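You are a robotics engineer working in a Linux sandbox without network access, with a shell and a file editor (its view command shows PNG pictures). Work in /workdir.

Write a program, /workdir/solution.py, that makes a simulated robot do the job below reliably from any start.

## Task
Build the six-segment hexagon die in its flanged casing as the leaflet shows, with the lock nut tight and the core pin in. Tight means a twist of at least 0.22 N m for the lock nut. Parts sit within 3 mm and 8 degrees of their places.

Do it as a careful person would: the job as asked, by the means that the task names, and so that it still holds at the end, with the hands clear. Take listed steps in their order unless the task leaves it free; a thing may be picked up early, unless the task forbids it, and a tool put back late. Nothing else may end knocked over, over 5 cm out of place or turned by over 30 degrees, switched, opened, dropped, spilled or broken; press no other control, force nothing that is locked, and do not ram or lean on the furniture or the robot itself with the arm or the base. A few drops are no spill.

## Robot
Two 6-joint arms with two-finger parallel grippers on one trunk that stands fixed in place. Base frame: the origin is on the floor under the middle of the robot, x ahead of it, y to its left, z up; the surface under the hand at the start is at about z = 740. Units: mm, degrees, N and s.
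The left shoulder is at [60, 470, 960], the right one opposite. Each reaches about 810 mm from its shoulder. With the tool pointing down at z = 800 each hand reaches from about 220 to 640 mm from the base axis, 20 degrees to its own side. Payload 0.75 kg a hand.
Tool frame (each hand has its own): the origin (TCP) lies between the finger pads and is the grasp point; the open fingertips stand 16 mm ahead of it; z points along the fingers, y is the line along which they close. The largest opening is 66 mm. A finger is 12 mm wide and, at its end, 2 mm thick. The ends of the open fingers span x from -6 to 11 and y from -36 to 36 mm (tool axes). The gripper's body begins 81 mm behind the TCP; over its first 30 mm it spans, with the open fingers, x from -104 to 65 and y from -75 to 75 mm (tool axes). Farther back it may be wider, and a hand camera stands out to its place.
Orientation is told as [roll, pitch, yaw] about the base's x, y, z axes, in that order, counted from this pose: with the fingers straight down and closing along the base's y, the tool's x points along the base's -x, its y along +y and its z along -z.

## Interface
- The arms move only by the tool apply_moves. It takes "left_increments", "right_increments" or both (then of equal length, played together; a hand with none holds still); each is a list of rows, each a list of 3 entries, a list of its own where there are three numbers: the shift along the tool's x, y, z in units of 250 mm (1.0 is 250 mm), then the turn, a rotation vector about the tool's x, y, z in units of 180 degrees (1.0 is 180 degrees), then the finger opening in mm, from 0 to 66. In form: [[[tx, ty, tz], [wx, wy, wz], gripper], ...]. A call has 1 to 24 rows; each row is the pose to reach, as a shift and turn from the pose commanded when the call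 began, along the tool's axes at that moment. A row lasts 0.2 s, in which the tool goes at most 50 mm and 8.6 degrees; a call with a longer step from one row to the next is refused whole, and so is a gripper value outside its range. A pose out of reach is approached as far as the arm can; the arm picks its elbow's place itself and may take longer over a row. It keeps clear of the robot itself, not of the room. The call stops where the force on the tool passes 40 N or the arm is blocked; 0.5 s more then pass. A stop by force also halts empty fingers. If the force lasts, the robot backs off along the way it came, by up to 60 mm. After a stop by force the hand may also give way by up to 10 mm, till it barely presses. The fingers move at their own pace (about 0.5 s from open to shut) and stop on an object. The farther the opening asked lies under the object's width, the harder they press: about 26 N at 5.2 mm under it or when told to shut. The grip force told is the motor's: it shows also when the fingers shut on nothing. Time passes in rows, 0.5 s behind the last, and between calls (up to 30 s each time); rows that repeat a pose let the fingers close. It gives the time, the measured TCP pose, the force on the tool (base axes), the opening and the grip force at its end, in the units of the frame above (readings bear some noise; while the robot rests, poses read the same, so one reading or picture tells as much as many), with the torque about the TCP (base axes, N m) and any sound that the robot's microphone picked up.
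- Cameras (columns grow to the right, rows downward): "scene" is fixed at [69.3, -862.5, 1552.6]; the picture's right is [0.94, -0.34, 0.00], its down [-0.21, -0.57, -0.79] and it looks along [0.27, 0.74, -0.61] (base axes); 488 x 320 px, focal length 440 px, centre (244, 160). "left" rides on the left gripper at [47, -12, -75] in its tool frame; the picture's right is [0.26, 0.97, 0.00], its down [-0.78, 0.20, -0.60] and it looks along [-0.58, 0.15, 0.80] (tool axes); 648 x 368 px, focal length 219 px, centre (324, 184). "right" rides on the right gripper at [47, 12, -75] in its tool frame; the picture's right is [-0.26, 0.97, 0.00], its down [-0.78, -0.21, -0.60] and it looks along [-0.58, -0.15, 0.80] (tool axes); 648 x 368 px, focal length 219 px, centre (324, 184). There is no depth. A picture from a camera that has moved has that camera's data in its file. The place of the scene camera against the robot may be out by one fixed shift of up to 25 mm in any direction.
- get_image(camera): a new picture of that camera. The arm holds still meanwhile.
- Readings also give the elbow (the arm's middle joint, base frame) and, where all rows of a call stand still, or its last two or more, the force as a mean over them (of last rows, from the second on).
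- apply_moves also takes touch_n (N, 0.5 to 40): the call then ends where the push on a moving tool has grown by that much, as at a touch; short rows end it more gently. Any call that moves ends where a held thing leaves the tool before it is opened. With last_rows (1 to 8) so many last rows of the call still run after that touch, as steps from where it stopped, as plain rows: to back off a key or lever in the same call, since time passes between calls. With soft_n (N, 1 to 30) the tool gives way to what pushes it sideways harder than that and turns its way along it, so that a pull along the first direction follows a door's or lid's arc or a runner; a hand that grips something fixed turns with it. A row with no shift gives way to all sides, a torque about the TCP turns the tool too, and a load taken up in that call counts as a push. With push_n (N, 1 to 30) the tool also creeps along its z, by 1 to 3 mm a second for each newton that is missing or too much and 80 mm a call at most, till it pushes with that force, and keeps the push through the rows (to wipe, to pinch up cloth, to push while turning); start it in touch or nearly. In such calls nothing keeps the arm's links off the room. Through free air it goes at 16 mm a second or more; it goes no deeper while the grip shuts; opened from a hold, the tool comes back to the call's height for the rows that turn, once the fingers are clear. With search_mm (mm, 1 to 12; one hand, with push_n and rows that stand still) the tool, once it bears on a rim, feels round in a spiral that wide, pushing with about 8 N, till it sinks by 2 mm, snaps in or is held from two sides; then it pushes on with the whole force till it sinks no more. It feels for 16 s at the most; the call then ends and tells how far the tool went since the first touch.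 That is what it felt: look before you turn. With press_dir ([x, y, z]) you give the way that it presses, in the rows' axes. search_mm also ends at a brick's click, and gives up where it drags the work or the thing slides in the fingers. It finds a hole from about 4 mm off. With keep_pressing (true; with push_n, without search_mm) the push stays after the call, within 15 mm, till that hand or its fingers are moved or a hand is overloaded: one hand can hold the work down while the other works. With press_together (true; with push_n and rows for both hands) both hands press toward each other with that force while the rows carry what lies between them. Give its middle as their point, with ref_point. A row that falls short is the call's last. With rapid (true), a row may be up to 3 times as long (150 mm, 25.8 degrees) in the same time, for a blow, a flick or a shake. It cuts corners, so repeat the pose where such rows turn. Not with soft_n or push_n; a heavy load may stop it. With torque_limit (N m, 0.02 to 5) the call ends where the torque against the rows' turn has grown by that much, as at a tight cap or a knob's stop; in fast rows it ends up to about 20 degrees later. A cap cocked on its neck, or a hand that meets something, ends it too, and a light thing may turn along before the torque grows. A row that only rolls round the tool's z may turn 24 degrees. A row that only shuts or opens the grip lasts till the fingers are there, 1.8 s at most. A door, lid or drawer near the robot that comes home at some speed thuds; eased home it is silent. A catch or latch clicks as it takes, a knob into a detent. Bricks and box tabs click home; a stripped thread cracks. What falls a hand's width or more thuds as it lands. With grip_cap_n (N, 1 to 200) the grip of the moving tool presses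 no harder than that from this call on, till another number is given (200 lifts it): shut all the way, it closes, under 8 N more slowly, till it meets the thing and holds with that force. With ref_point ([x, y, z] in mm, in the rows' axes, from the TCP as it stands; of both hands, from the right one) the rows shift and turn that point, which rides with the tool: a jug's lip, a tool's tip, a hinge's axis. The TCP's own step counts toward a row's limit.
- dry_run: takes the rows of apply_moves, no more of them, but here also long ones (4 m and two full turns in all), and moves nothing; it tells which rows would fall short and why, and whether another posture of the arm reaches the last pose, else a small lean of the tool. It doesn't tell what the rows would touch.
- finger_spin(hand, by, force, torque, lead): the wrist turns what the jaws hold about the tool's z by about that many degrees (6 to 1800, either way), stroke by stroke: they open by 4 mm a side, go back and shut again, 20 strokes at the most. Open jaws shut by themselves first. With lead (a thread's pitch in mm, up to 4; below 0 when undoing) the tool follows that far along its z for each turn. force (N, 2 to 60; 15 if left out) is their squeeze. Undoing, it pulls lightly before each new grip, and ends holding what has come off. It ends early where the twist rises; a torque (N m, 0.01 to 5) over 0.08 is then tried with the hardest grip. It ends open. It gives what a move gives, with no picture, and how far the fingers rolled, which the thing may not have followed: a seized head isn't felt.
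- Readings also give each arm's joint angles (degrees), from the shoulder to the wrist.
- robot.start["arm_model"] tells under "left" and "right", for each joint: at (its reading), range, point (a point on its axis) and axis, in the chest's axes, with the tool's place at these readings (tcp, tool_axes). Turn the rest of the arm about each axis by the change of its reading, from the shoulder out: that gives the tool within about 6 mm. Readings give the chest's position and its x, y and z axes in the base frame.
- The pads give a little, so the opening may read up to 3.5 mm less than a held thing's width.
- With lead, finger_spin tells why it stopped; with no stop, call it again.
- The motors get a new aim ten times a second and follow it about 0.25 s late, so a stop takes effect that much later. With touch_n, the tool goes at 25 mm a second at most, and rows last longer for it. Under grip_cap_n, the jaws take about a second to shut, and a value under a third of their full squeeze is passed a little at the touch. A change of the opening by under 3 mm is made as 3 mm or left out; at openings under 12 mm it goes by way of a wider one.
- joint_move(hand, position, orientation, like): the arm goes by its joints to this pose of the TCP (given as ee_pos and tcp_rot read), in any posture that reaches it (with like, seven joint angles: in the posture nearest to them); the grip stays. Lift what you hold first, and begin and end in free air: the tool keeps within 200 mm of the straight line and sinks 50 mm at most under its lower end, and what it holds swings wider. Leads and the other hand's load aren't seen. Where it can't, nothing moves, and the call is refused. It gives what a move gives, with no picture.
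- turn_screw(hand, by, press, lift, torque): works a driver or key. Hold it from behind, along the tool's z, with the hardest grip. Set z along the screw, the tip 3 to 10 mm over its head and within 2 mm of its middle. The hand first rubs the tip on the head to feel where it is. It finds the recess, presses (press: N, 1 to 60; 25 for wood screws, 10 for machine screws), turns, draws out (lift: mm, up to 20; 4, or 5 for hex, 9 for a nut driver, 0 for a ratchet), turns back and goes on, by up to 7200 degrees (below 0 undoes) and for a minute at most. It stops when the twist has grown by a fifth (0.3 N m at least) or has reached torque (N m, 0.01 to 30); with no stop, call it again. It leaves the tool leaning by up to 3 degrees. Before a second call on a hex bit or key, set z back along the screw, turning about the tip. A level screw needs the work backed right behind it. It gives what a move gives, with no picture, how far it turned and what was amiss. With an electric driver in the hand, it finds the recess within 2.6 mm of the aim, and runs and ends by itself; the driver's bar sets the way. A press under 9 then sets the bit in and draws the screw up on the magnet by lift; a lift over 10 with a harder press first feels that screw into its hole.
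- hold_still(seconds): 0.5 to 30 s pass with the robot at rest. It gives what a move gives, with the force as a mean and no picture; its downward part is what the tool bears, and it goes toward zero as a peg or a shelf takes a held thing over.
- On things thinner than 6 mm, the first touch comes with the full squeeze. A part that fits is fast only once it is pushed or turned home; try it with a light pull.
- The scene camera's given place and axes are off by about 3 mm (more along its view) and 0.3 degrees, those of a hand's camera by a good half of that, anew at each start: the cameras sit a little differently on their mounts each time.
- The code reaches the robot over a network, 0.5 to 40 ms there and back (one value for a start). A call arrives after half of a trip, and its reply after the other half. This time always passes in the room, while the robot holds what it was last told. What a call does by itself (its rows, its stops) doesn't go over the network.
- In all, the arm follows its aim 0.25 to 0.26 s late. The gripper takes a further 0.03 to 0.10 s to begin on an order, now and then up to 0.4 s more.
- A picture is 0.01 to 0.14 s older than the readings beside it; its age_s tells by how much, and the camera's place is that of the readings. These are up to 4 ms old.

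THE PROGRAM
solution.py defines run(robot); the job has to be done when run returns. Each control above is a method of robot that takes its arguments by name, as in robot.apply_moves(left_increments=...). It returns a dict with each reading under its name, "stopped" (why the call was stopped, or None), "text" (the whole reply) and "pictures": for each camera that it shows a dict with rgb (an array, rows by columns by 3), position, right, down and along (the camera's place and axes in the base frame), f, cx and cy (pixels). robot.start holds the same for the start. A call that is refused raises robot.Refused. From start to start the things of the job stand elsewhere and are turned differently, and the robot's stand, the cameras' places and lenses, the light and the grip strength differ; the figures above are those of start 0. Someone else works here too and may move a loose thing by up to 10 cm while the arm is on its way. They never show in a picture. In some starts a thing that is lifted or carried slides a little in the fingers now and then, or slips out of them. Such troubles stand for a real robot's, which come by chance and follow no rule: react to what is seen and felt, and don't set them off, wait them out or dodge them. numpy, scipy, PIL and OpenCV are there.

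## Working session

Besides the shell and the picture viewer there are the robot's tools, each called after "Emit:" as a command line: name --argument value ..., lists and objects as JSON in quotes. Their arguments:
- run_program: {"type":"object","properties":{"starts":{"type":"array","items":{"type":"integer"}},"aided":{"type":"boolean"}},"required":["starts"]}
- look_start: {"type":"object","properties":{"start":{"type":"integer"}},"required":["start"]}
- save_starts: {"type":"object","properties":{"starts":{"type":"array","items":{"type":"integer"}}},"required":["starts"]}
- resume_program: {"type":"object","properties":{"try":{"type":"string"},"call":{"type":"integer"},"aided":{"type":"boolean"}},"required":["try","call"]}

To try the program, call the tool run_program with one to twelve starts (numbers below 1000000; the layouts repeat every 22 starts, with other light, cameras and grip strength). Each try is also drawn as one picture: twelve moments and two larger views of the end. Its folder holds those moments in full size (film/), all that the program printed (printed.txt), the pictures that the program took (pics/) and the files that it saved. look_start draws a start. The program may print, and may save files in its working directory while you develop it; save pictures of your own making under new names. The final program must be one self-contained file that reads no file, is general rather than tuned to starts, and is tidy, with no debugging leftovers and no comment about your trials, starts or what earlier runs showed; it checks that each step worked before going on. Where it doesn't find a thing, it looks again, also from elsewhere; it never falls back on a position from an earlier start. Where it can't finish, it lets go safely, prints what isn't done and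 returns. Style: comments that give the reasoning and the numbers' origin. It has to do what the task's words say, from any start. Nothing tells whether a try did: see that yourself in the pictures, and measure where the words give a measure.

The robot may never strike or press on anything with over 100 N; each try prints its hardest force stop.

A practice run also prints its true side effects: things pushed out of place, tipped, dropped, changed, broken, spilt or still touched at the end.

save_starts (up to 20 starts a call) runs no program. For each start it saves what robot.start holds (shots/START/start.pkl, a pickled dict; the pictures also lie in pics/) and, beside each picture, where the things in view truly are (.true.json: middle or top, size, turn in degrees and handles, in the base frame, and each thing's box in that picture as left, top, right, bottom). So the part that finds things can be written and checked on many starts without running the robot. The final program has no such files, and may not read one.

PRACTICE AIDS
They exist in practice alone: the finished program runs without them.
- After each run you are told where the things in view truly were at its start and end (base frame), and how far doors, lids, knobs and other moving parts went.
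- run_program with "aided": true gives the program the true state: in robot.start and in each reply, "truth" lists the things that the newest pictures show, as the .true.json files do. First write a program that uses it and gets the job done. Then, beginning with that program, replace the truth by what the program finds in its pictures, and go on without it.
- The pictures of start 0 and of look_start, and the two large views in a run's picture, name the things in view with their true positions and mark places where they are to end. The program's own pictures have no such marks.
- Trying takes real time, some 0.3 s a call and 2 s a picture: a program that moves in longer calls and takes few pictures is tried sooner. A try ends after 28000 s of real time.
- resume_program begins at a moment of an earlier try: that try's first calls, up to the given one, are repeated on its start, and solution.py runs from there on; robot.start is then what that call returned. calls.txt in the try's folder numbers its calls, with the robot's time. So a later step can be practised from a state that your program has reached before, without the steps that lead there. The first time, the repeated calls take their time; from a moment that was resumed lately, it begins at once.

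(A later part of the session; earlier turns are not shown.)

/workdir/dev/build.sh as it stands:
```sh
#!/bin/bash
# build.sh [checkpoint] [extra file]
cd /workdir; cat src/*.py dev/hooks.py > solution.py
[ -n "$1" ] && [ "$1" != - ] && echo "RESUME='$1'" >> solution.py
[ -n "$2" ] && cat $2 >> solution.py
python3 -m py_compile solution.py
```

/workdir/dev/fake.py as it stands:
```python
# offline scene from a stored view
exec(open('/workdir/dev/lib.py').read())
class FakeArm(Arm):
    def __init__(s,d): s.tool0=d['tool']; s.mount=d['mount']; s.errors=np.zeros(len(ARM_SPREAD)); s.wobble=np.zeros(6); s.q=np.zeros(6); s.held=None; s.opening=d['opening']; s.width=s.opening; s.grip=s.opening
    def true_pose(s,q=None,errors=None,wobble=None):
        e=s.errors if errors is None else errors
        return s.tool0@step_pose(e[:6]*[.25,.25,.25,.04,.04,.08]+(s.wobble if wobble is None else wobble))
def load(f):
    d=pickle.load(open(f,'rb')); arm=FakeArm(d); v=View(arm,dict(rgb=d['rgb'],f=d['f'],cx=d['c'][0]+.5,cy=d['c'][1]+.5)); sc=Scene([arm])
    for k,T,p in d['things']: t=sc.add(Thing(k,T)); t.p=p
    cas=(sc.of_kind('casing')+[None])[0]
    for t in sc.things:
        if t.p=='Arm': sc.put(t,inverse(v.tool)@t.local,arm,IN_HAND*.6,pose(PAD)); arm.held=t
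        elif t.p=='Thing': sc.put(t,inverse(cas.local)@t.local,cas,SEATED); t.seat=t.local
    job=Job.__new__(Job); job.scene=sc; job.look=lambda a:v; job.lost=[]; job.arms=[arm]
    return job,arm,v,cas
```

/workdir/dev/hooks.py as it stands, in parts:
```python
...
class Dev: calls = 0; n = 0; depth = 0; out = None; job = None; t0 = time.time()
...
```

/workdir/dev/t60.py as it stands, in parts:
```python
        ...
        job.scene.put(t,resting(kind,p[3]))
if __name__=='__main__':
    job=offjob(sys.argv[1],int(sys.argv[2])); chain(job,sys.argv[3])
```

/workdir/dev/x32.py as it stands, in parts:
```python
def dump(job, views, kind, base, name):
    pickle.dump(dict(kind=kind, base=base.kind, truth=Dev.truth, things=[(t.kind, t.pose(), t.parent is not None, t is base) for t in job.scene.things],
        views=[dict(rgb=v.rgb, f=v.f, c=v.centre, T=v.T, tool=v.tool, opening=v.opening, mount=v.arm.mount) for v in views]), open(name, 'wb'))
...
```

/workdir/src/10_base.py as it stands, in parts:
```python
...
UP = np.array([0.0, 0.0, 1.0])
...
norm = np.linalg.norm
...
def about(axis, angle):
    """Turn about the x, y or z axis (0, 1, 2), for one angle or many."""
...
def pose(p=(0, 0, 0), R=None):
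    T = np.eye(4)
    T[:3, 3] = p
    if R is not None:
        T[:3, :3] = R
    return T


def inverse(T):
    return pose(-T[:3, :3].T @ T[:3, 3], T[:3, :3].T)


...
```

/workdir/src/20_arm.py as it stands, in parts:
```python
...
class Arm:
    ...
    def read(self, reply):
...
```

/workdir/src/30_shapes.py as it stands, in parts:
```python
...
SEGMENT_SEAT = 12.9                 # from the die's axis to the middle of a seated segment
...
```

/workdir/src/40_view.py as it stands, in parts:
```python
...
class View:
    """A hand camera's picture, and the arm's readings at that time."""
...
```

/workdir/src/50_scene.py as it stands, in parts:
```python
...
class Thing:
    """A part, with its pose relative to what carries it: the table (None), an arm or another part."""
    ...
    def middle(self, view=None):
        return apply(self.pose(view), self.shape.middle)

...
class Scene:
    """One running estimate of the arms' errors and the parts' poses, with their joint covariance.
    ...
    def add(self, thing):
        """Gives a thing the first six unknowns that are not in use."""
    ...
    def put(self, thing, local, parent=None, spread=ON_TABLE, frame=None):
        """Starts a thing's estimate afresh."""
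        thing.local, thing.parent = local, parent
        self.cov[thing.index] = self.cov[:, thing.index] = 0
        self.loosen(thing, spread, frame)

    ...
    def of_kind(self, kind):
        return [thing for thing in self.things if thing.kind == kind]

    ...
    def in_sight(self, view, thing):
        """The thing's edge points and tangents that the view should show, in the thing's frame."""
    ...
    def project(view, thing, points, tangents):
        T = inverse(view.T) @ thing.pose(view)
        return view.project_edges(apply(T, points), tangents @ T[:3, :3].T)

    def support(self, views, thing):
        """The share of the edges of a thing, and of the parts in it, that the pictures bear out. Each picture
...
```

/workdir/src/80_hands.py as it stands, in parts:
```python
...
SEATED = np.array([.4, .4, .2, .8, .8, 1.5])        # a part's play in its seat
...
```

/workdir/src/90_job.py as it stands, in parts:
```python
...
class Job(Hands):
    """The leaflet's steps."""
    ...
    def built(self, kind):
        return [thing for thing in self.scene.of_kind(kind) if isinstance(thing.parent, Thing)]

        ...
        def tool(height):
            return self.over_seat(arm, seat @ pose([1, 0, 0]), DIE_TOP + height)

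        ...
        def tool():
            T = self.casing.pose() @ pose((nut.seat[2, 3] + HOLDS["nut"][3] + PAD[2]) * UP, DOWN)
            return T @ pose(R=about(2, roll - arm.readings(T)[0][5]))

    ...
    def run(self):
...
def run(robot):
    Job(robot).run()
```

View /workdir/v/a.png

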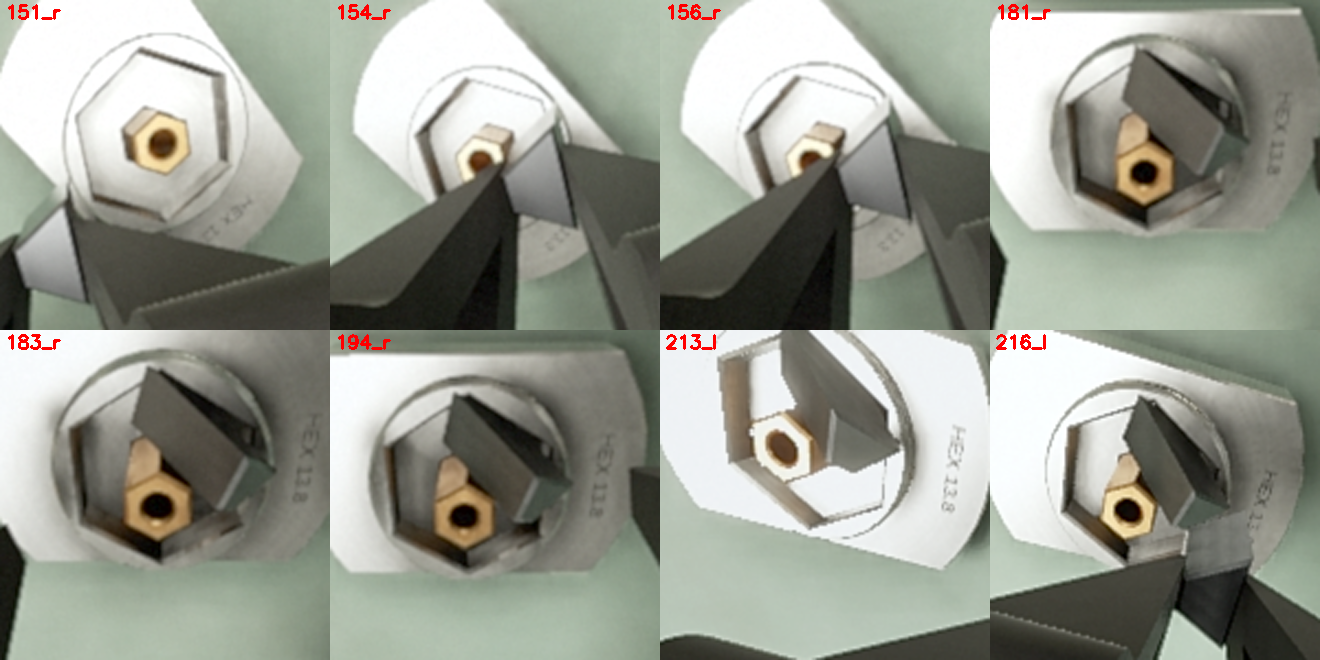

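```bash
cd /workdir && cat > dev/x151.py <<'E'
def EXTRA(job):
    _step = Job.step
    def step(self, t):
        if len(self.built('segment')) >= 3 or Dev.calls > 235: raise RuntimeError('enough')
        return _step(self, t)
    Job.step = step
    job.run()
E
dev/build.sh - dev/x151.py; cat src/50_scene.py; sed -n 255,270p src/90_job.py
```

```text
# ---------------------------------------------------------------------------- where things are

# Doubts, as standard deviations of three shifts and three turns.
WOBBLE = np.array([.6, .6, .6, .15, .15, .15])      # of a hand's pose, from picture to picture
MISFIT = np.array([.15, .15, .15, .3, .3, .3])      # of a part's pose, however sharp the picture
ON_TABLE = np.array([4, 4, .1, .02, .02, 8])        # of a part's first estimate; the table fixes height and tilt
PERCHED = np.array([1, 1, 1, 4, 4, 4])              # the same for a part that has fallen onto another
# Pixels within which edges draw a fit, round by round: from a rough start, and from a fine search.
WIDE, CLOSE = (3, 2.5, 2, 1.6, 1.3, 1, .7, .7), (1.5, 1.2, 1, .7, .7)


def adjoint(T):
    """Turns a small step in the frame T into one in the frame that T is given in."""
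    R, p = T[:3, :3], T[:3, 3]
    return np.block([[R, np.cross(p, R.T).T * RAD], [np.zeros((3, 3)), R]])


class Thing:
    """A part, with its pose relative to what carries it: the table (None), an arm or another part."""

    def __init__(self, kind, local, parent=None, shape=None):
        self.kind, self.local, self.parent = kind, local, parent
        self.shape = shape or SHAPES[kind]
        self.index = None               # of its pose among the scene's unknowns
        self.seat = None                # where it was put in the casing
        self.perched = False            # it has fallen onto another thing
        self.trail = []                 # places that it has been dragged from, and need not return to

    def pose(self, view=None):
        if self.parent is None:
            return self.local
        if isinstance(self.parent, Thing):
            return self.parent.pose(view) @ self.local
        return (view.tool if view and view.arm is self.parent else self.parent.true_pose()) @ self.local

    @property
    def awry(self):
        """Whether it rests in a way that it has to be got out of by whatever grip there is."""
        toppled = self.kind in ("nut", "ring") and self.parent is None and self.local[2, 2] < .9
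        return self.perched or toppled

    def middle(self, view=None):
        return apply(self.pose(view), self.shape.middle)

    def corners(self):
        return apply(self.pose(), self.shape.hull)


class Scene:
    """One running estimate of the arms' errors and the parts' poses, with their joint covariance.

    A picture tells where a part's edges lie against the camera. The same parts seen from many
    postures thus tell the arms' errors too, which add up to centimetres at the fingertips.
    """

    def __init__(self, arms):
        self.arms, self.things = arms, []
        self.cov = np.diag(np.tile(ARM_SPREAD, len(arms)) ** 2)
        self.index = dict(zip(arms, np.arange(len(self.cov)).reshape(len(arms), -1)))

    def add(self, thing):
        """Gives a thing the first six unknowns that are not in use."""
        places = range(len(self.arms) * len(ARM_SPREAD), len(self.cov) + 1, 6)
        thing.index = min(set(places) - {other.index[0] for other in self.things}) + np.arange(6)
        self.cov = np.pad(self.cov, (0, 6 * (thing.index[0] == len(self.cov))))
        self.things.append(thing)
        self.put(thing, thing.local)
        return thing

    def put(self, thing, local, parent=None, spread=ON_TABLE, frame=None):
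        """Starts a thing's estimate afresh."""
        thing.local, thing.parent = local, parent
        self.cov[thing.index] = self.cov[:, thing.index] = 0
        self.loosen(thing, spread, frame)

    def loosen(self, thing, spread, frame=None):
        """Allows that the thing may have shifted by this much. The spread is along the axes of `frame`,
        a pose in the parent's frame; without one, along the parent's axes at the thing's own place."""
        A = adjoint(inverse(thing.local) @ (pose(thing.local[:3, 3]) if frame is None else frame)) * spread
        self.cov[np.ix_(thing.index, thing.index)] += A @ A.T

    def of_kind(self, kind):
        return [thing for thing in self.things if thing.kind == kind]

    def revise(self, thing, local, spread, frame=None):
        """A search has put the thing at `local`; the old estimate stays within the new one's doubt."""
        leap = pose_step(inverse(local) @ thing.local)
        thing.local = local
        self.loosen(thing, spread, frame)
        self.cov[np.ix_(thing.index, thing.index)] += np.outer(leap, leap)

    def family(self, thing):
        return [thing] + [other for other in self.things if other.parent is thing]

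    def in_sight(self, view, thing):
        """The thing's edge points and tangents that the view should show, in the thing's frame."""
        T = inverse(view.T) @ thing.pose(view)
        middle = apply(T, thing.shape.middle)
        if not 20 < middle[2] < 450 or isinstance(thing.parent, Arm) and thing.parent is not view.arm:
            return np.zeros((2, 0, 3))
        points, tangents = thing.shape.edges(inverse(T)[:3, 3])
        seen = apply(T, points)
        i = np.flatnonzero((seen[:, 2] > 20) & (view.covered[view.at(view.pixels(seen))] == 0))
        for other in self.things:
            back = inverse(other.pose(view)) @ view.T
            if other is not thing and len(i):
                there = apply(inverse(back), other.shape.middle)
                if norm(there - middle * (there @ middle) / (middle @ middle)) < other.shape.radius + thing.shape.radius:
                    i = i[~other.shape.hides(apply(back, seen[i]), back[:3, 3])]
        return points[i], tangents[i]

    @staticmethod
    def project(view, thing, points, tangents):
        T = inverse(view.T) @ thing.pose(view)
        return view.project_edges(apply(T, points), tangents @ T[:3, :3].T)

    def support(self, views, thing):
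        """The share of the edges of a thing, and of the parts in it, that the pictures bear out. Each picture
        counts with the direction in which that share is least, so that a line on the bench passes for no part."""
        found, total, ways = 0, 20, polygon(12, 1)[:6].T
        for view in views:
            edges = [self.project(view, part, *self.in_sight(view, part)) for part in self.family(thing)]
            pixels, normals, length = map(np.concatenate, zip(*edges))
            if len(pixels):
                offsets, strengths = view.crossings(pixels, normals, 2)
                shown, weights = (strengths * (np.abs(offsets) < 1.1)).max(1), length * (normals @ ways).T ** 2
                found += length.sum() * (weights @ shown / (weights.sum(1) + 1e-9)).min()
                total += length.sum()
        return found / total

    def likely_poses(self, views, thing, turn):
        """Tries a thing's edges, and those of the parts in it, at all places within 11 mm.
        Gives the three best; small shifts are the likelier."""
        shifts, centre = grid((-11.2, -11.2), (11.2, 11.2), .8).reshape(-1, 3), pose(thing.middle())
        yaws = np.arange(-turn, turn + 1, 2 if thing.shape.radius > 30 else 4)
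        yaws = yaws if thing.shape.period or lies(thing.local) else np.zeros(1)
        moves = [centre @ pose(R=about(2, yaw)) @ inverse(centre) for yaw in yaws]
        tallies = np.zeros((2, len(yaws), len(shifts)))
        for view in views:
            edges = [(part.pose(), *self.in_sight(view, part)) for part in self.family(thing)]
            points = np.concatenate([apply(T, points) for T, points, _ in edges])
            tangents = np.concatenate([tangents @ T[:3, :3].T for T, _, tangents in edges])
            some = slice(None, None, len(points) // 200 + 1)
            for k, T in enumerate(moves if len(points) else []):
                tallies[:, k] += view.tally(apply(T, points[some]), tangents[some] @ T[:3, :3].T, shifts)
        scores = tallies[0] / (tallies[1] + 25) - .004 * norm(shifts, axis=1) - .001 * np.abs(yaws)[:, None]
        poses = []
        for _ in range(3):
            k, i = np.unravel_index(scores.argmax(), scores.shape)
            poses.append(pose(shifts[i]) @ moves[k] @ thing.local)
            scores[:, norm(shifts - shifts[i], axis=1) < 1.7] = -1
        return poses

    def track(self, views, thing, spread, turn=16, others=(), margin=0.0):
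        """Fits a thing on the table, which may have been shifted, and its neighbours; gives its support.
        Bright metal hides some edges and mirrors others, so the best of several fits is kept.
        The `others`, poses quite unlike the present one, have to fit better by a `margin`."""
        near = [t for t in self.things if norm(t.middle() - thing.middle()) < 150 and not isinstance(t.parent, Arm)]
        fields = [(owner, name) for owners, name in ((self.arms, "errors"), (self.arms, "wobble"), (views, "wobble"),
                                                     (self.things, "local"), ([self], "cov")) for owner in owners]

        def state():
            return [getattr(*field).copy() for field in fields]

        def restore(values):
            for field, value in zip(fields, values):
                setattr(*field, value.copy())
            for view in views:
                view.update()

        before, place, fits = state(), thing.middle(), []
        likely = [thing.local] + self.likely_poses(views, thing, turn)
        for k, local in enumerate(likely + list(others)):
            restore(before)
            self.revise(thing, local, spread) if k < len(likely) else self.put(thing, local)
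            self.adjust(views, near, CLOSE)
            support = self.support(views, thing)
            fits.append((support - .008 * norm(thing.middle() - place) - margin * (k >= len(likely)), support, state()))
        _, support, best = max(fits, key=lambda fit: fit[0])
        restore(best)
        return support

    def adjust(self, views, things, widths=(2.5, 1.8, 1.3, 1, .7, .7), fresh=True):
        """Fits the things' edges to the pictures. Each edge point is drawn to the picture's edges
        near it, within a width (in pixels) that narrows round by round. Only `fresh` pictures
        tell about the arms too; others have done so before."""
        n, errors = len(self.cov), len(ARM_SPREAD)
        prior = np.diag(np.r_[np.zeros(n), np.tile(WOBBLE ** -2, len(views))])
        prior[:n, :n] = np.linalg.inv(self.cov)
        total = np.zeros(len(prior))
        by_errors = [np.array([pose_step(inverse(v.tool) @ v.arm.true_pose(v.q, v.arm.errors + d, v.wobble))
                               for d in np.eye(errors) * .1]).T / .1 for v in views]
        edges = [[(thing, *self.in_sight(view, thing)) for thing in things] for view in views]
        for width in widths:
            fits = []
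            for k, view in enumerate(views):
                for thing, points, tangents in edges[k]:
                    if len(points) < 8:
                        continue
                    T = inverse(view.T) @ thing.pose(view)
                    pixels, normals, length = self.project(view, thing, points, tangents)
                    M = np.zeros((6, len(prior)))       # how the unknowns move the thing against the camera
                    M[:, thing.index] = np.eye(6)
                    if isinstance(thing.parent, Thing):
                        M[:, thing.parent.index] = adjoint(inverse(thing.local))
                    if fresh and thing.parent is not view.arm:
                        by_tool = -adjoint(inverse(thing.pose(view)) @ view.tool)
                        M[:, self.index[view.arm]] = by_tool @ by_errors[k]
                        M[:, n + 6 * k:n + 6 * k + 6] = by_tool
                    outward = (normals * (pixels - view.centre)).sum(1) / view.f
                    push = np.c_[normals, -outward] * view.f / apply(T, points)[:, 2:] @ T[:3, :3]
                    J = np.c_[push, np.cross(points, push) * RAD]
                    # The size of a small part in the fingers tells little about its distance.
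                    ray = np.r_[inverse(T)[:3, 3] - thing.shape.middle, 0, 0, 0] * .5 / thing.shape.radius
                    misfit = np.diag(MISFIT ** 2) + np.outer(ray, ray) * (thing.parent is view.arm)
                    # Points count as independent, and good to 0.6 px, from 3 px apart.
                    fits.append((M, J, misfit, np.minimum(length / 3, 1) / .6 ** 2,
                                 *view.crossings(pixels, normals, np.ceil(2.5 * width + 1))))
            step = np.zeros(len(prior))
            for _ in range(4):
                H, g = prior.copy(), -prior @ total
                for M, J, misfit, share, offsets, strengths in fits:
                    pull = strengths * np.exp(-.5 * ((offsets - (J @ (M @ step))[:, None]) / width) ** 2)
                    weight = share * pull.sum(1) / (pull.sum(1) + .25)
                    goal = (pull * offsets).sum(1) / (pull.sum(1) + 1e-9)
                    h = (J.T * weight) @ J
                    soften = M.T @ np.linalg.inv(np.eye(6) + h @ misfit)
                    H += soften @ h @ M
                    g += soften @ ((J.T * weight) @ goal)
                step = np.linalg.solve(H, g)
            total += step
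            for arm in self.arms:
                arm.errors = arm.errors + step[self.index[arm]]
            for thing in self.things:
                thing.local = thing.local @ step_pose(step[thing.index])
            for k, view in enumerate(views):
                view.wobble += step[n + 6 * k:n + 6 * k + 6]
                view.update()
        for view in views:
            if np.array_equal(view.q, view.arm.q):
                view.arm.wobble = view.wobble.copy()
        self.cov = np.linalg.inv(H)[:n, :n]
        self.cov = (self.cov + self.cov.T) / 2

    def rough_out(self, views):
        """A first estimate of the arms' errors: those at which the pictures agree best on where the
        islands on the mat lie, whose middles are about 14 mm above it. Gives those places.

        Which island is which is not known, so the fit is started from many guesses."""
        islands = [view.islands() for view in views]
        spread = np.kron(np.eye(len(self.arms)), np.diag(ARM_SPREAD)[:, :9])

        def places(x):
            errors = spread @ x
            return np.concatenate([ground(v.arm.true_pose(v.q, errors[self.index[v.arm]]) @ v.arm.mount, rays, TABLE + 14)
                                   for v, (rays, _) in zip(views, islands)])

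        unit = np.eye(spread.shape[1])
        spots = places(0 * unit[0])
        shifts = np.stack([places(x) - spots for x in unit], -1)
        owner = np.repeat(np.arange(len(views)), [len(rays) for rays, _ in islands])
        distance = norm(spots - np.array([view.T[:3, 3] for view in views])[owner], axis=1)
        size = distance * np.sqrt(np.concatenate([area for _, area in islands]))
        size[(size < 14) | (distance > 450)] = np.nan
        a, b = np.nonzero((owner[:, None] < owner) & (np.abs(np.log(size[:, None] / size)) < .35)
                          & (norm(spots[:, None] - spots, axis=2) < 90))
        gaps, J = spots[a] - spots[b], shifts[a] - shifts[b]
        x = np.random.default_rng(0).normal(size=(100, len(unit)))
        for width in (14, 14, 10, 10, 7, 7, 5, 5, 4, 4):
            fit = np.exp(-.5 * ((gaps + np.tensordot(x, J, (1, 2))) ** 2).sum(2) / width ** 2)
            H = np.tensordot(fit, J.transpose(0, 2, 1) @ J, 1) + unit * width ** 2
            x = -np.linalg.solve(H, (fit @ np.einsum("pi,pik->pk", gaps, J))[..., None])[..., 0]
        best = (fit.sum(1) - .25 * (x * x).sum(1)).argmax()
        for arm in self.arms:
            arm.errors = (spread @ x[best])[self.index[arm]]
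        for view in views:
            view.update()
        spots, agreed = places(x[best]), []
        for i in a[np.argsort(-fit[best])][:(fit[best] > .1).sum()]:
            agreed += [spots[i]] * all(norm(spots[i] - spot) > 20 for spot in agreed)
        return agreed
        """Lowers the part to T. Where it lands on a rim, it is rubbed round lightly till it drops in.
        The soft arm skids outward as it presses, so the aim leads the tool by as much as it lagged before."""
        aim, turns = T, np.arange(1, 13) * 2 * np.pi / 10
        arm.move(T, 15, free=False)
        for radius in (.8, 1.4, 2, 2.6, 1.4):
            self.check_hold(arm)
            short, lag = -arm.miss(T)[2], arm.miss(aim)[:3]
            if short < 2:
                return True
            if lag[2] > -2:
                aim, radius = T, 0
            else:                       # 5 mm below the touch, the arm presses with about 3 N
                aim = pose(short * UP + np.clip(lag * 5 / -lag[2], -5, 4)) @ T
            path = [pose(radius * np.array([np.cos(a), np.sin(a), 0])) @ aim @ pose(R=about(2, sway * np.sin(2.5 * a)))
                    for a in turns if radius] + [aim] * 2
            arm.follow([q for q in map(arm.joints_for, path) if q is not None], free=False)
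```

Emit:
run_program --starts '[151]'

```text
start 151: the program ran to its end; ended at 380 s after 212 calls; force stops 0; side effects: none; picture: runs/041_start151/film.png
truly, at the start (base frame, mm): flanged casing middle [414.0, -105.0, 757.0], turned -73.0 degrees; hex ejector middle [520.0, -121.0, 759.0], turned 88.0 degrees; carbide segment middle [307.0, 158.0, 754.0], turned 118.0 degrees; carbide segment middle [560.0, 69.0, 754.0], turned 105.0 degrees; carbide segment middle [489.0, 86.0, 754.0], turned -91.0 degrees; carbide segment middle [528.0, -65.0, 754.0], turned -32.0 degrees; carbide segment middle [491.0, -7.0, 754.0], turned -161.0 degrees; carbide segment middle [627.0, -189.0, 754.0], turned 10.0 degrees; clamp ring middle [523.0, 215.0, 748.0], turned 147.0 degrees; core pin middle [522.0, -236.0, 779.0], turned -97.0 degrees; lock nut middle [401.0, -215.0, 755.0], turned 113.0 degrees; blue piercing punch middle [560.0, 371.0, 779.0], turned -90.0 degrees; yellow hexagon punch middle [560.0, 415.0, 778.0], turned -90.0 degrees; keeper disc middle [440.0, 425.0, 748.0], turned -75.0 degrees; punch stand middle [560.0, 415.0, 752.0], turned -90.0 degrees; thumb nut middle [335.0, 450.0, 748.0], turned -90.0 degrees
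truly, at the end (base frame, mm): flanged casing middle [325.0, 0.0, 757.0], turned -76.0 degrees; hex ejector middle [325.0, 0.0, 767.0], turned 104.0 degrees; carbide segment middle [321.0, 12.0, 776.0], turned 104.0 degrees; carbide segment middle [316.0, -9.0, 776.0], turned -136.0 degrees; carbide segment middle [312.0, 3.0, 776.0], turned 164.0 degrees; carbide segment middle [627.0, -189.0, 754.0], turned 10.0 degrees; clamp ring middle [523.0, 215.0, 748.0], turned 147.0 degrees; core pin middle [522.0, -236.0, 779.0], turned -97.0 degrees; lock nut middle [401.0, -215.0, 755.0], turned 113.0 degrees; pin block middle [525.0, -215.0, 753.0], turned -97.0 degrees
Trouble: the segment is not where it was
EXC RuntimeError('enough')
calls 212 real 469 cpu 45 {'joint': (4, 2), 'apply': (162, 378), 'get_i': (46, 43)}
```

```bash
cd /workdir; awk '$1>=122 && $1<=150' runs/041_start151/log.txt | cut -c1-190; sed -n 125,148p runs/040_start151/calls.txt | awk '{printf "%s:%s:%s ",$1,$2,substr($4,1,3)}'; echo;  sed -n 125,148p runs/041_start151/calls.txt | awk '{printf "%s:%s:%s ",$1,$2,substr($4,1,3)}'; echo; grep -h "< feel" runs/03[0-9]*/log.txt | awk '{print int($5+100.5)-100}' | sort -n | uniq -c | tr '\n' ';'
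```

```text
 122  236s    adj v32 tool [-0.1  0.1 -0.5 -0.1  0.0 -0.0] cas 0.68 d0.8 seg* 0.57 d0.0
 122  236s       held [-4.4 -0.2 25.7 -6.7 -6.6 89.8] open 10.6
 123  238s    mv 6 miss [ 0.8  0.3 -1.9 -0.1  0.0 -0.1] F [-2.7 -2.2 -0.3]
 124  238s    adj v33 tool [-0.1  0.0  0.0 -0.1  0.0 -0.0] cas 0.71 d0.2 seg* 0.53 d0.0
 124  238s       held [-4.4 -0.2 25.7 -6.7 -6.6 89.8] open 10.6
 125  240s    mv 18 c miss [ 0.2 -0.4  0.7 -0.2  0.1  0.0] F [ 0.6  0.1 -1.5]
 126  242s    mv 8 c miss [ 0.9 -0.5 -0.7 -0.1  0.3  0.1] F [-1.7 -1.0 -1.1]
 126  242s    > sink right [405.9 -96.4 808.6] y-103 2
 127  244s     mv 7 c miss [ 0.0 -0.2 -1.8 -0.1  0.1  0.2] F [-1.7 -1.7 -0.5]
 127  244s    < sink True [ 0.0 -0.2 -1.8 -0.1  0.1  0.2]
 127  244s   > let_go right 5
 128  245s    fingers 17 -> 16.8 0.0
 129  247s    mv 22 c miss [ 0.7  0.6  0.9 -0.0 -0.1 -0.3] F [-1.9 -0.3 -0.7]
 129  247s   > feel right [ 6.4 11.2 22.0] y60
 130  248s    fingers 0 -> 0.0 25.2
 131  250s    mv 13 c miss [-1.2 -0.7 -0.2 -0.3  0.5 -0.2] F [ 1.8  1.4 -0.4]
 132  252s    mv 15 c miss [-1.4 -1.1 -5.9 -0.5  0.5 -0.0] F [-1.7 -1.7  6.5]
 133  254s    mv 19 c miss [-0.3 -0.2  0.4 -0.1  0.1  0.1] F [ 0.1 -0.1 -0.7]
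 133  254s   < feel 0.93 
 133  254s  CHECKPOINT 133 slack 0.26 0.60 0.31 0.10 0.13 0.26 0.22 0.74 0.24 0.12 0.11 0.30
 134  255s  fingers 16 -> 16.0 0.0
 135  256s  > build segment
 135  256s   > place_casing
 135  256s    > slide right casing@[ 417.6 -103.9  757.2] grip(lean 0 w 50) [330.0   0.0 740.0] y107
 138  261s     fingers 66 -> 66.1 0.1
 139  261s     > confirm (v34) casing@[ 417.6 -103.9  757.2]
 139  261s      adj v34 tool [-0.1 -0.1  0.5  0.2 -0.0  0.0] cas 0.66 d1.2
 139  261s     < confirm 0.66 
 140  264s     mv 19 miss [-2.0 -1.4  0.1 -0.2  0.3 -0.1] F [ 2.1  1.5 -0.3]
 141  264s     > confirm (v35) casing@[ 417.3 -103.8  757.3]
 141  264s      adj v35 tool [0.1 0.1 0.5 0.1 0.0 0.0] cas 0.65 d0.2
 141  264s     < confirm 0.65 
 142  266s     mv 6 miss [-0.5  0.0 -0.6 -0.1  0.1 -0.0] F [ 1.2 -0.3  0.1]
 143  267s     mv 15 c miss [ 0.1  0.6  0.2  0.1 -0.1  0.0] F [ 0.5 -1.3 -0.3]
 144  269s     fingers 0 -> 48.4 31.9
 146  275s     mv 136 c miss [-14.1  10.5   2.1   0.7   0.2   1.2] F [ 2.9 -2.7  1.3]
 147  278s     mv 35 c miss [-10.3   7.7   2.1   0.6   0.2   1.0] F [ 1.0 -2.7 -4.0]
 148  279s     mv 0 c miss [ 0.2  0.0  0.0  0.0 -0.0  0.0] F [1.3 2.8 1.8]
 149  281s     fingers 66 -> 66.1 0.0
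 150  283s     mv 38 c miss [ 0.5  1.4  3.3  0.3 -0.2  0.1] F [ 0.1  0.5 -0.5]
125:241.6:get 126:243.7:app 127:245.2:app 128:245.2:get 129:247.1:app 130:247.1:get 131:249.3:app 132:251.1:app 133:252.7:app 134:256.4:app 135:258.0:app 136:259.7:app 137:261.3:app 138:263.0:app 139:264.6:app 140:266.1:app 141:268.1:app 142:269.6:app 143:273.4:app 144:277.1:app 145:278.7:app 146:280.4:app 147:282.0:app 148:282.8:joi 
125:240.5:app 126:242.3:app 127:243.8:app 128:245.2:app 129:246.9:app 130:248.5:app 131:250.1:app 132:252.1:app 133:253.8:app 134:255.4:app 135:256.2:joi 136:258.0:app 137:259.5:app 138:261.3:app 139:261.3:get 140:263.6:app 141:263.7:get 142:265.6:app 143:267.4:app 144:268.9:app 145:273.5:app 146:275.2:app 147:277.6:app 148:279.1:app 
     25 -1;    249 0;    126 1;      5 2;
```

```bash
cd /workdir && cat dev/perch.py | head -30; python3 - <<'E'
import glob,re
n=0;rub=0
for f in sorted(glob.glob('/workdir/runs/0[23]*/log.txt')):
    L=open(f).read().split('\n'); inf=False
    for i,l in enumerate(L):
        if '> feel' in l: inf=True; s=0; n+=1; k=0
        if inf and '> sink' in l: s+=1
        if inf and '< feel' in l:
            inf=False
            if s: rub+=1; print(f[14:27],l.split()[0],'sinks',s,l.split()[-1],end=' | ')
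print(n,rub)
E
ls runs/*/v0*.pkl | wc -l; df -h /workdir | tail -1
```

```text
# offline: perch.py show|test files...
exec(open('/workdir/dev/fake.py').read())
d_likely=[0]
def loadp(f):
    d=pickle.load(open(f,'rb')); views=[]; arms=[]
    for v in d['views']:
        a=FakeArm(v); arms.append(a); views.append(View(a,dict(rgb=v['rgb'],f=v['f'],cx=v['c'][0]+.5,cy=v['c'][1]+.5)))
    sc=Scene(arms); sc.cov*=1e-4; base=None
    for k,T,p,b in d['things']:
        if abs(T[:3,3]).max()<1: continue
        t=sc.add(Thing(k,T)); t.p=p; sc.put(t,T,None,ON_TABLE*.1)
        if b: base=t
    cas=sc.of_kind('casing')[0]
    for t in sc.things:
        if t.p: sc.put(t,inverse(cas.local)@t.local,cas,SEATED); t.seat=t.local
    job=Job.__new__(Job); job.scene=sc; job.look_at=lambda *a:views; job.arms=arms; job.lost=[]
    tr=d['truth']; tr=tr['things'] if isinstance(tr,dict) else tr
    b=[u for u in tr if NAMES.get(u['name'])==base.kind]; b=min(b,key=lambda u:norm(u['centre']-base.middle())) if b else None
    off=base.middle()-b['centre'] if b else 0
    known=[t.middle() for t in sc.things if t.kind==d['kind']]
    c=[(np.array(u['centre'])+off,u['tilt']) for u in tr if NAMES.get(u['name'])==d['kind'] and all(norm(np.array(u['centre'])+off-k)>5 for k in known)]
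    c=min(c,key=lambda c:norm(c[0]-base.middle())) if c else (np.zeros(3),0)
    d_likely[0]=d.get('likely',[])
    return job,views,base,d['kind'],c
def pic(job,views,base,thing,z=2.5,h=64):
    ims=[]
    for v in views:
        c=v.pixels(apply(inverse(v.T),base.middle()+10*UP)); x,y=(np.clip(c,h,v.size-h)-h).astype(int)
        im=cv2.resize((255*(v.rgb[y:y+2*h,x:x+2*h,::-1]/255.)**.8).astype(np.uint8),None,fx=z,fy=z,interpolation=cv2.INTER_CUBIC)
        if thing is not None:
030_start48/l 448 sinks 1 0.50 | 031_start59/l 622 sinks 1 0.24 | 033_start88/l 177 sinks 1 0.42 | 036_start134/ 416 sinks 3 1.84 | 560 4
7621
/dev/vda        252G   17G   65G  21% /
```

```bash
cd /workdir && cat dev/fake.py; cat > dev/sup.py <<'E'
# supports of seated segments in dumped views
exec(open('/workdir/dev/fake.py').read())
def loadv(f):
    v=pickle.load(open(f,'rb')); a=FakeArm(v); view=View(a,dict(rgb=v['rgb'],f=v['f'],cx=v['c'][0]+.5,cy=v['c'][1]+.5))
    sc=Scene([a]); sc.cov*=1e-4
    for k,T,p in v['things']:
        t=sc.add(Thing(k,T)); t.p=p
    cas=sc.of_kind('casing')[0]
    for t in sc.things:
        if t.p=='Thing': sc.put(t,inverse(cas.local)@t.local,cas,SEATED)
    return sc,view,cas
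if __name__=='__main__':
    R=[]
    for f in sorted(glob.glob('/workdir/runs/%s*/v[0-9]*.pkl'%sys.argv[1])):
        try: sc,view,cas=loadv(f)
        except Exception: continue
        segs=[t for t in sc.of_kind('segment') if t.parent is cas]
        if not segs or norm((view.tool[:3,3]-cas.middle())[:2])>40 or any(t.parent is cas for t in sc.of_kind('nut')): continue
        held=[t.kind for t in sc.things if t.p=='Arm']; ring=any(t.parent is cas for t in sc.of_kind('ring'))
        def S(t): return sc.support([view],t), sc.project(view,t,*sc.in_sight(view,t))[2].sum()
        for t in segs:
            R.append((f,'real',len(segs),held,ring,*S(t)))
        t=segs[-1]; L=t.local
        for a in (-25,25):
            t.local=L@pose([0,0,0],about(0,a)); R.append((f,'tilt',len(segs),held,ring,*S(t)))
        t.local=L
        seats=[pose(22*UP,about(2,y))@pose([SEGMENT_SEAT,0,0]) for y in range(0,360,60)]
        for s in seats:
            if all(norm((t.local-s)[:2,3])>6 for t in segs):
                p=sc.add(Thing('segment',s)); sc.put(p,s,cas); R.append((f,'none',len(segs),held,ring,*S(p))); sc.things.remove(p)
    pickle.dump(R,open('/tmp/sup.pkl','wb'))
E
export OMP_NUM_THREADS=1; timeout 550 python3 dev/sup.py '03[36]'; cat > /tmp/a5.py <<'E'
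import pickle,numpy as np
np.set_printoptions(precision=2,suppress=True,linewidth=200)
R=pickle.load(open('/tmp/sup.pkl','rb'))
for name,sel in (('empty hand',lambda r:not r[3] and not r[4]),('ring in',lambda r:not r[3] and r[4]),('seg held',lambda r:r[3]==['segment']),('ring held',lambda r:r[3]==['ring'])):
    for k in ('real','tilt','none'):
        s=np.array([r[5] for r in R if sel(r) and r[1]==k and r[6]>60])
        if len(s): print(name,k,len(s),np.percentile(s,[0,1,5,25,50,75,95,99,100]))
E
python3 /tmp/a5.py
```

```text
# offline scene from a stored view
exec(open('/workdir/dev/lib.py').read())
class FakeArm(Arm):
    def __init__(s,d): s.tool0=d['tool']; s.mount=d['mount']; s.errors=np.zeros(len(ARM_SPREAD)); s.wobble=np.zeros(6); s.q=np.zeros(6); s.held=None; s.opening=d['opening']; s.width=s.opening; s.grip=s.opening
    def true_pose(s,q=None,errors=None,wobble=None):
        e=s.errors if errors is None else errors
        return s.tool0@step_pose(e[:6]*[.25,.25,.25,.04,.04,.08]+(s.wobble if wobble is None else wobble))
def load(f):
    d=pickle.load(open(f,'rb')); arm=FakeArm(d); v=View(arm,dict(rgb=d['rgb'],f=d['f'],cx=d['c'][0]+.5,cy=d['c'][1]+.5)); sc=Scene([arm])
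    for k,T,p in d['things']: t=sc.add(Thing(k,T)); t.p=p
    cas=(sc.of_kind('casing')+[None])[0]
    for t in sc.things:
        if t.p=='Arm': sc.put(t,inverse(v.tool)@t.local,arm,IN_HAND*.6,pose(PAD)); arm.held=t
        elif t.p=='Thing': sc.put(t,inverse(cas.local)@t.local,cas,SEATED); t.seat=t.local
    job=Job.__new__(Job); job.scene=sc; job.look=lambda a:v; job.lost=[]; job.arms=[arm]
    return job,arm,v,cas
empty hand real 176 [0.32 0.36 0.44 0.57 0.65 0.72 0.8  0.82 0.84]
empty hand tilt 125 [0.06 0.06 0.09 0.14 0.17 0.22 0.33 0.38 0.39]
empty hand none 206 [0.05 0.07 0.09 0.14 0.19 0.25 0.31 0.39 0.47]
ring in real 223 [0.43 0.47 0.58 0.66 0.71 0.76 0.8  0.81 0.82]
ring in tilt 58 [0.09 0.09 0.11 0.17 0.19 0.23 0.28 0.37 0.39]
seg held real 593 [0.19 0.35 0.47 0.6  0.67 0.72 0.78 0.82 0.83]
seg held tilt 335 [0.03 0.05 0.09 0.14 0.18 0.23 0.29 0.33 0.36]
seg held none 636 [0.03 0.05 0.09 0.15 0.21 0.28 0.48 0.58 0.69]
ring held real 219 [0.41 0.43 0.49 0.6  0.65 0.7  0.75 0.79 0.82]
ring held tilt 82 [0.05 0.06 0.11 0.16 0.21 0.28 0.36 0.45 0.52]
```

```bash
cd /workdir && export OMP_NUM_THREADS=1; cat > /tmp/a6.py <<'E'
exec(open('/workdir/dev/fake.py').read())
A=[];B=[];C=[]
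for f in sorted(glob.glob('/workdir/runs/*/perch*.pkl')):
    d=pickle.load(open(f,'rb'))
    if not any(k=='casing' and b for k,T,p,b in d['things']): continue
    views=[]; arms=[]
    for v in d['views'][:3]:
        a=FakeArm(v); arms.append(a); views.append(View(a,dict(rgb=v['rgb'],f=v['f'],cx=v['c'][0]+.5,cy=v['c'][1]+.5)))
    sc=Scene(arms)
    for k,T,p,b in d['things']:
        if abs(T[:3,3]).max()>1: t=sc.add(Thing(k,T)); t.p=p
    cas=sc.of_kind('casing')[0]
    for t in sc.things:
        if t.p: sc.put(t,inverse(cas.local)@t.local,cas,SEATED)
    segs=[t for t in sc.of_kind('segment') if t.p]
    if any(t.p for t in sc.of_kind('nut')) or not segs: continue
    s=[sc.support(views,t) for t in segs]; A+=s
    t=segs[-1]; L=t.local
    for a in (-25,25,-12,12): t.local=L@pose(R=about(0,a)); (B if abs(a)>20 else C).append(sc.support(views,t))
    print(f[14:],np.array(s))
for X in (A,B,C): print(len(X),np.percentile(X,[0,1,5,25,50,75,95,100]))
E
timeout 500 python3 /tmp/a6.py | tail -40; grep -n "def restore" -A24 dev/hooks.py | tail -14 | cut -c1-220
```

```text
030_start54/perch448.pkl [ 0.87  0.81  0.87  0.77  0.69  0.88]
030_start54/perch486.pkl [ 0.87  0.84  0.87  0.79  0.74  0.87]
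030_start57/perch326.pkl [ 0.66  0.70  0.77  0.76  0.74]
030_start57/perch361.pkl [ 0.70  0.73  0.77  0.76  0.74]
031_start64/perch408.pkl [ 0.78  0.75  0.75  0.85  0.75]
031_start66/perch539.pkl [ 0.82  0.80  0.77  0.77  0.83  0.79]
031_start67/perch407.pkl [ 0.72  0.69  0.79  0.72  0.67  0.77]
032_start80/perch757.pkl [ 0.38  0.18  0.72  0.53  0.33  0.70]
45 [ 0.18  0.25  0.41  0.72  0.76  0.80  0.87  0.88]
16 [ 0.12  0.13  0.13  0.15  0.18  0.26  0.28  0.30]
16 [ 0.12  0.12  0.12  0.14  0.16  0.22  0.29  0.29]
123-    for t in job.scene.things: t.parent = job.casing if t.parent else None
124-    Dev.n = st['n']; Dev.calls = st['calls']
125-    return job
126-_build = Job.build
127-_step = Job.step
128-def step(self, troubles):
129-    if not any(a.held for a in self.arms): checkpoint(self)
130-    if not getattr(Dev, 'listed', 0): Dev.listed = 1; log('things', *[brief(t) for t in self.scene.things])
131-    return _step(self, troubles)
132-Job.step = step
133-_roll = Arm.roll
134-def roll(self, by, rate, **k):
135-    r = _roll(self, by, rate, **k); log('roll', by, k, '->', r, 'F', np.array(self.reply[self.name + '_wrist_force']), 'z %.1f q %.0f' % (self.true_pose()[2, 3] - TABLE, self.q[5])); return r
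136-Arm.roll = roll
```

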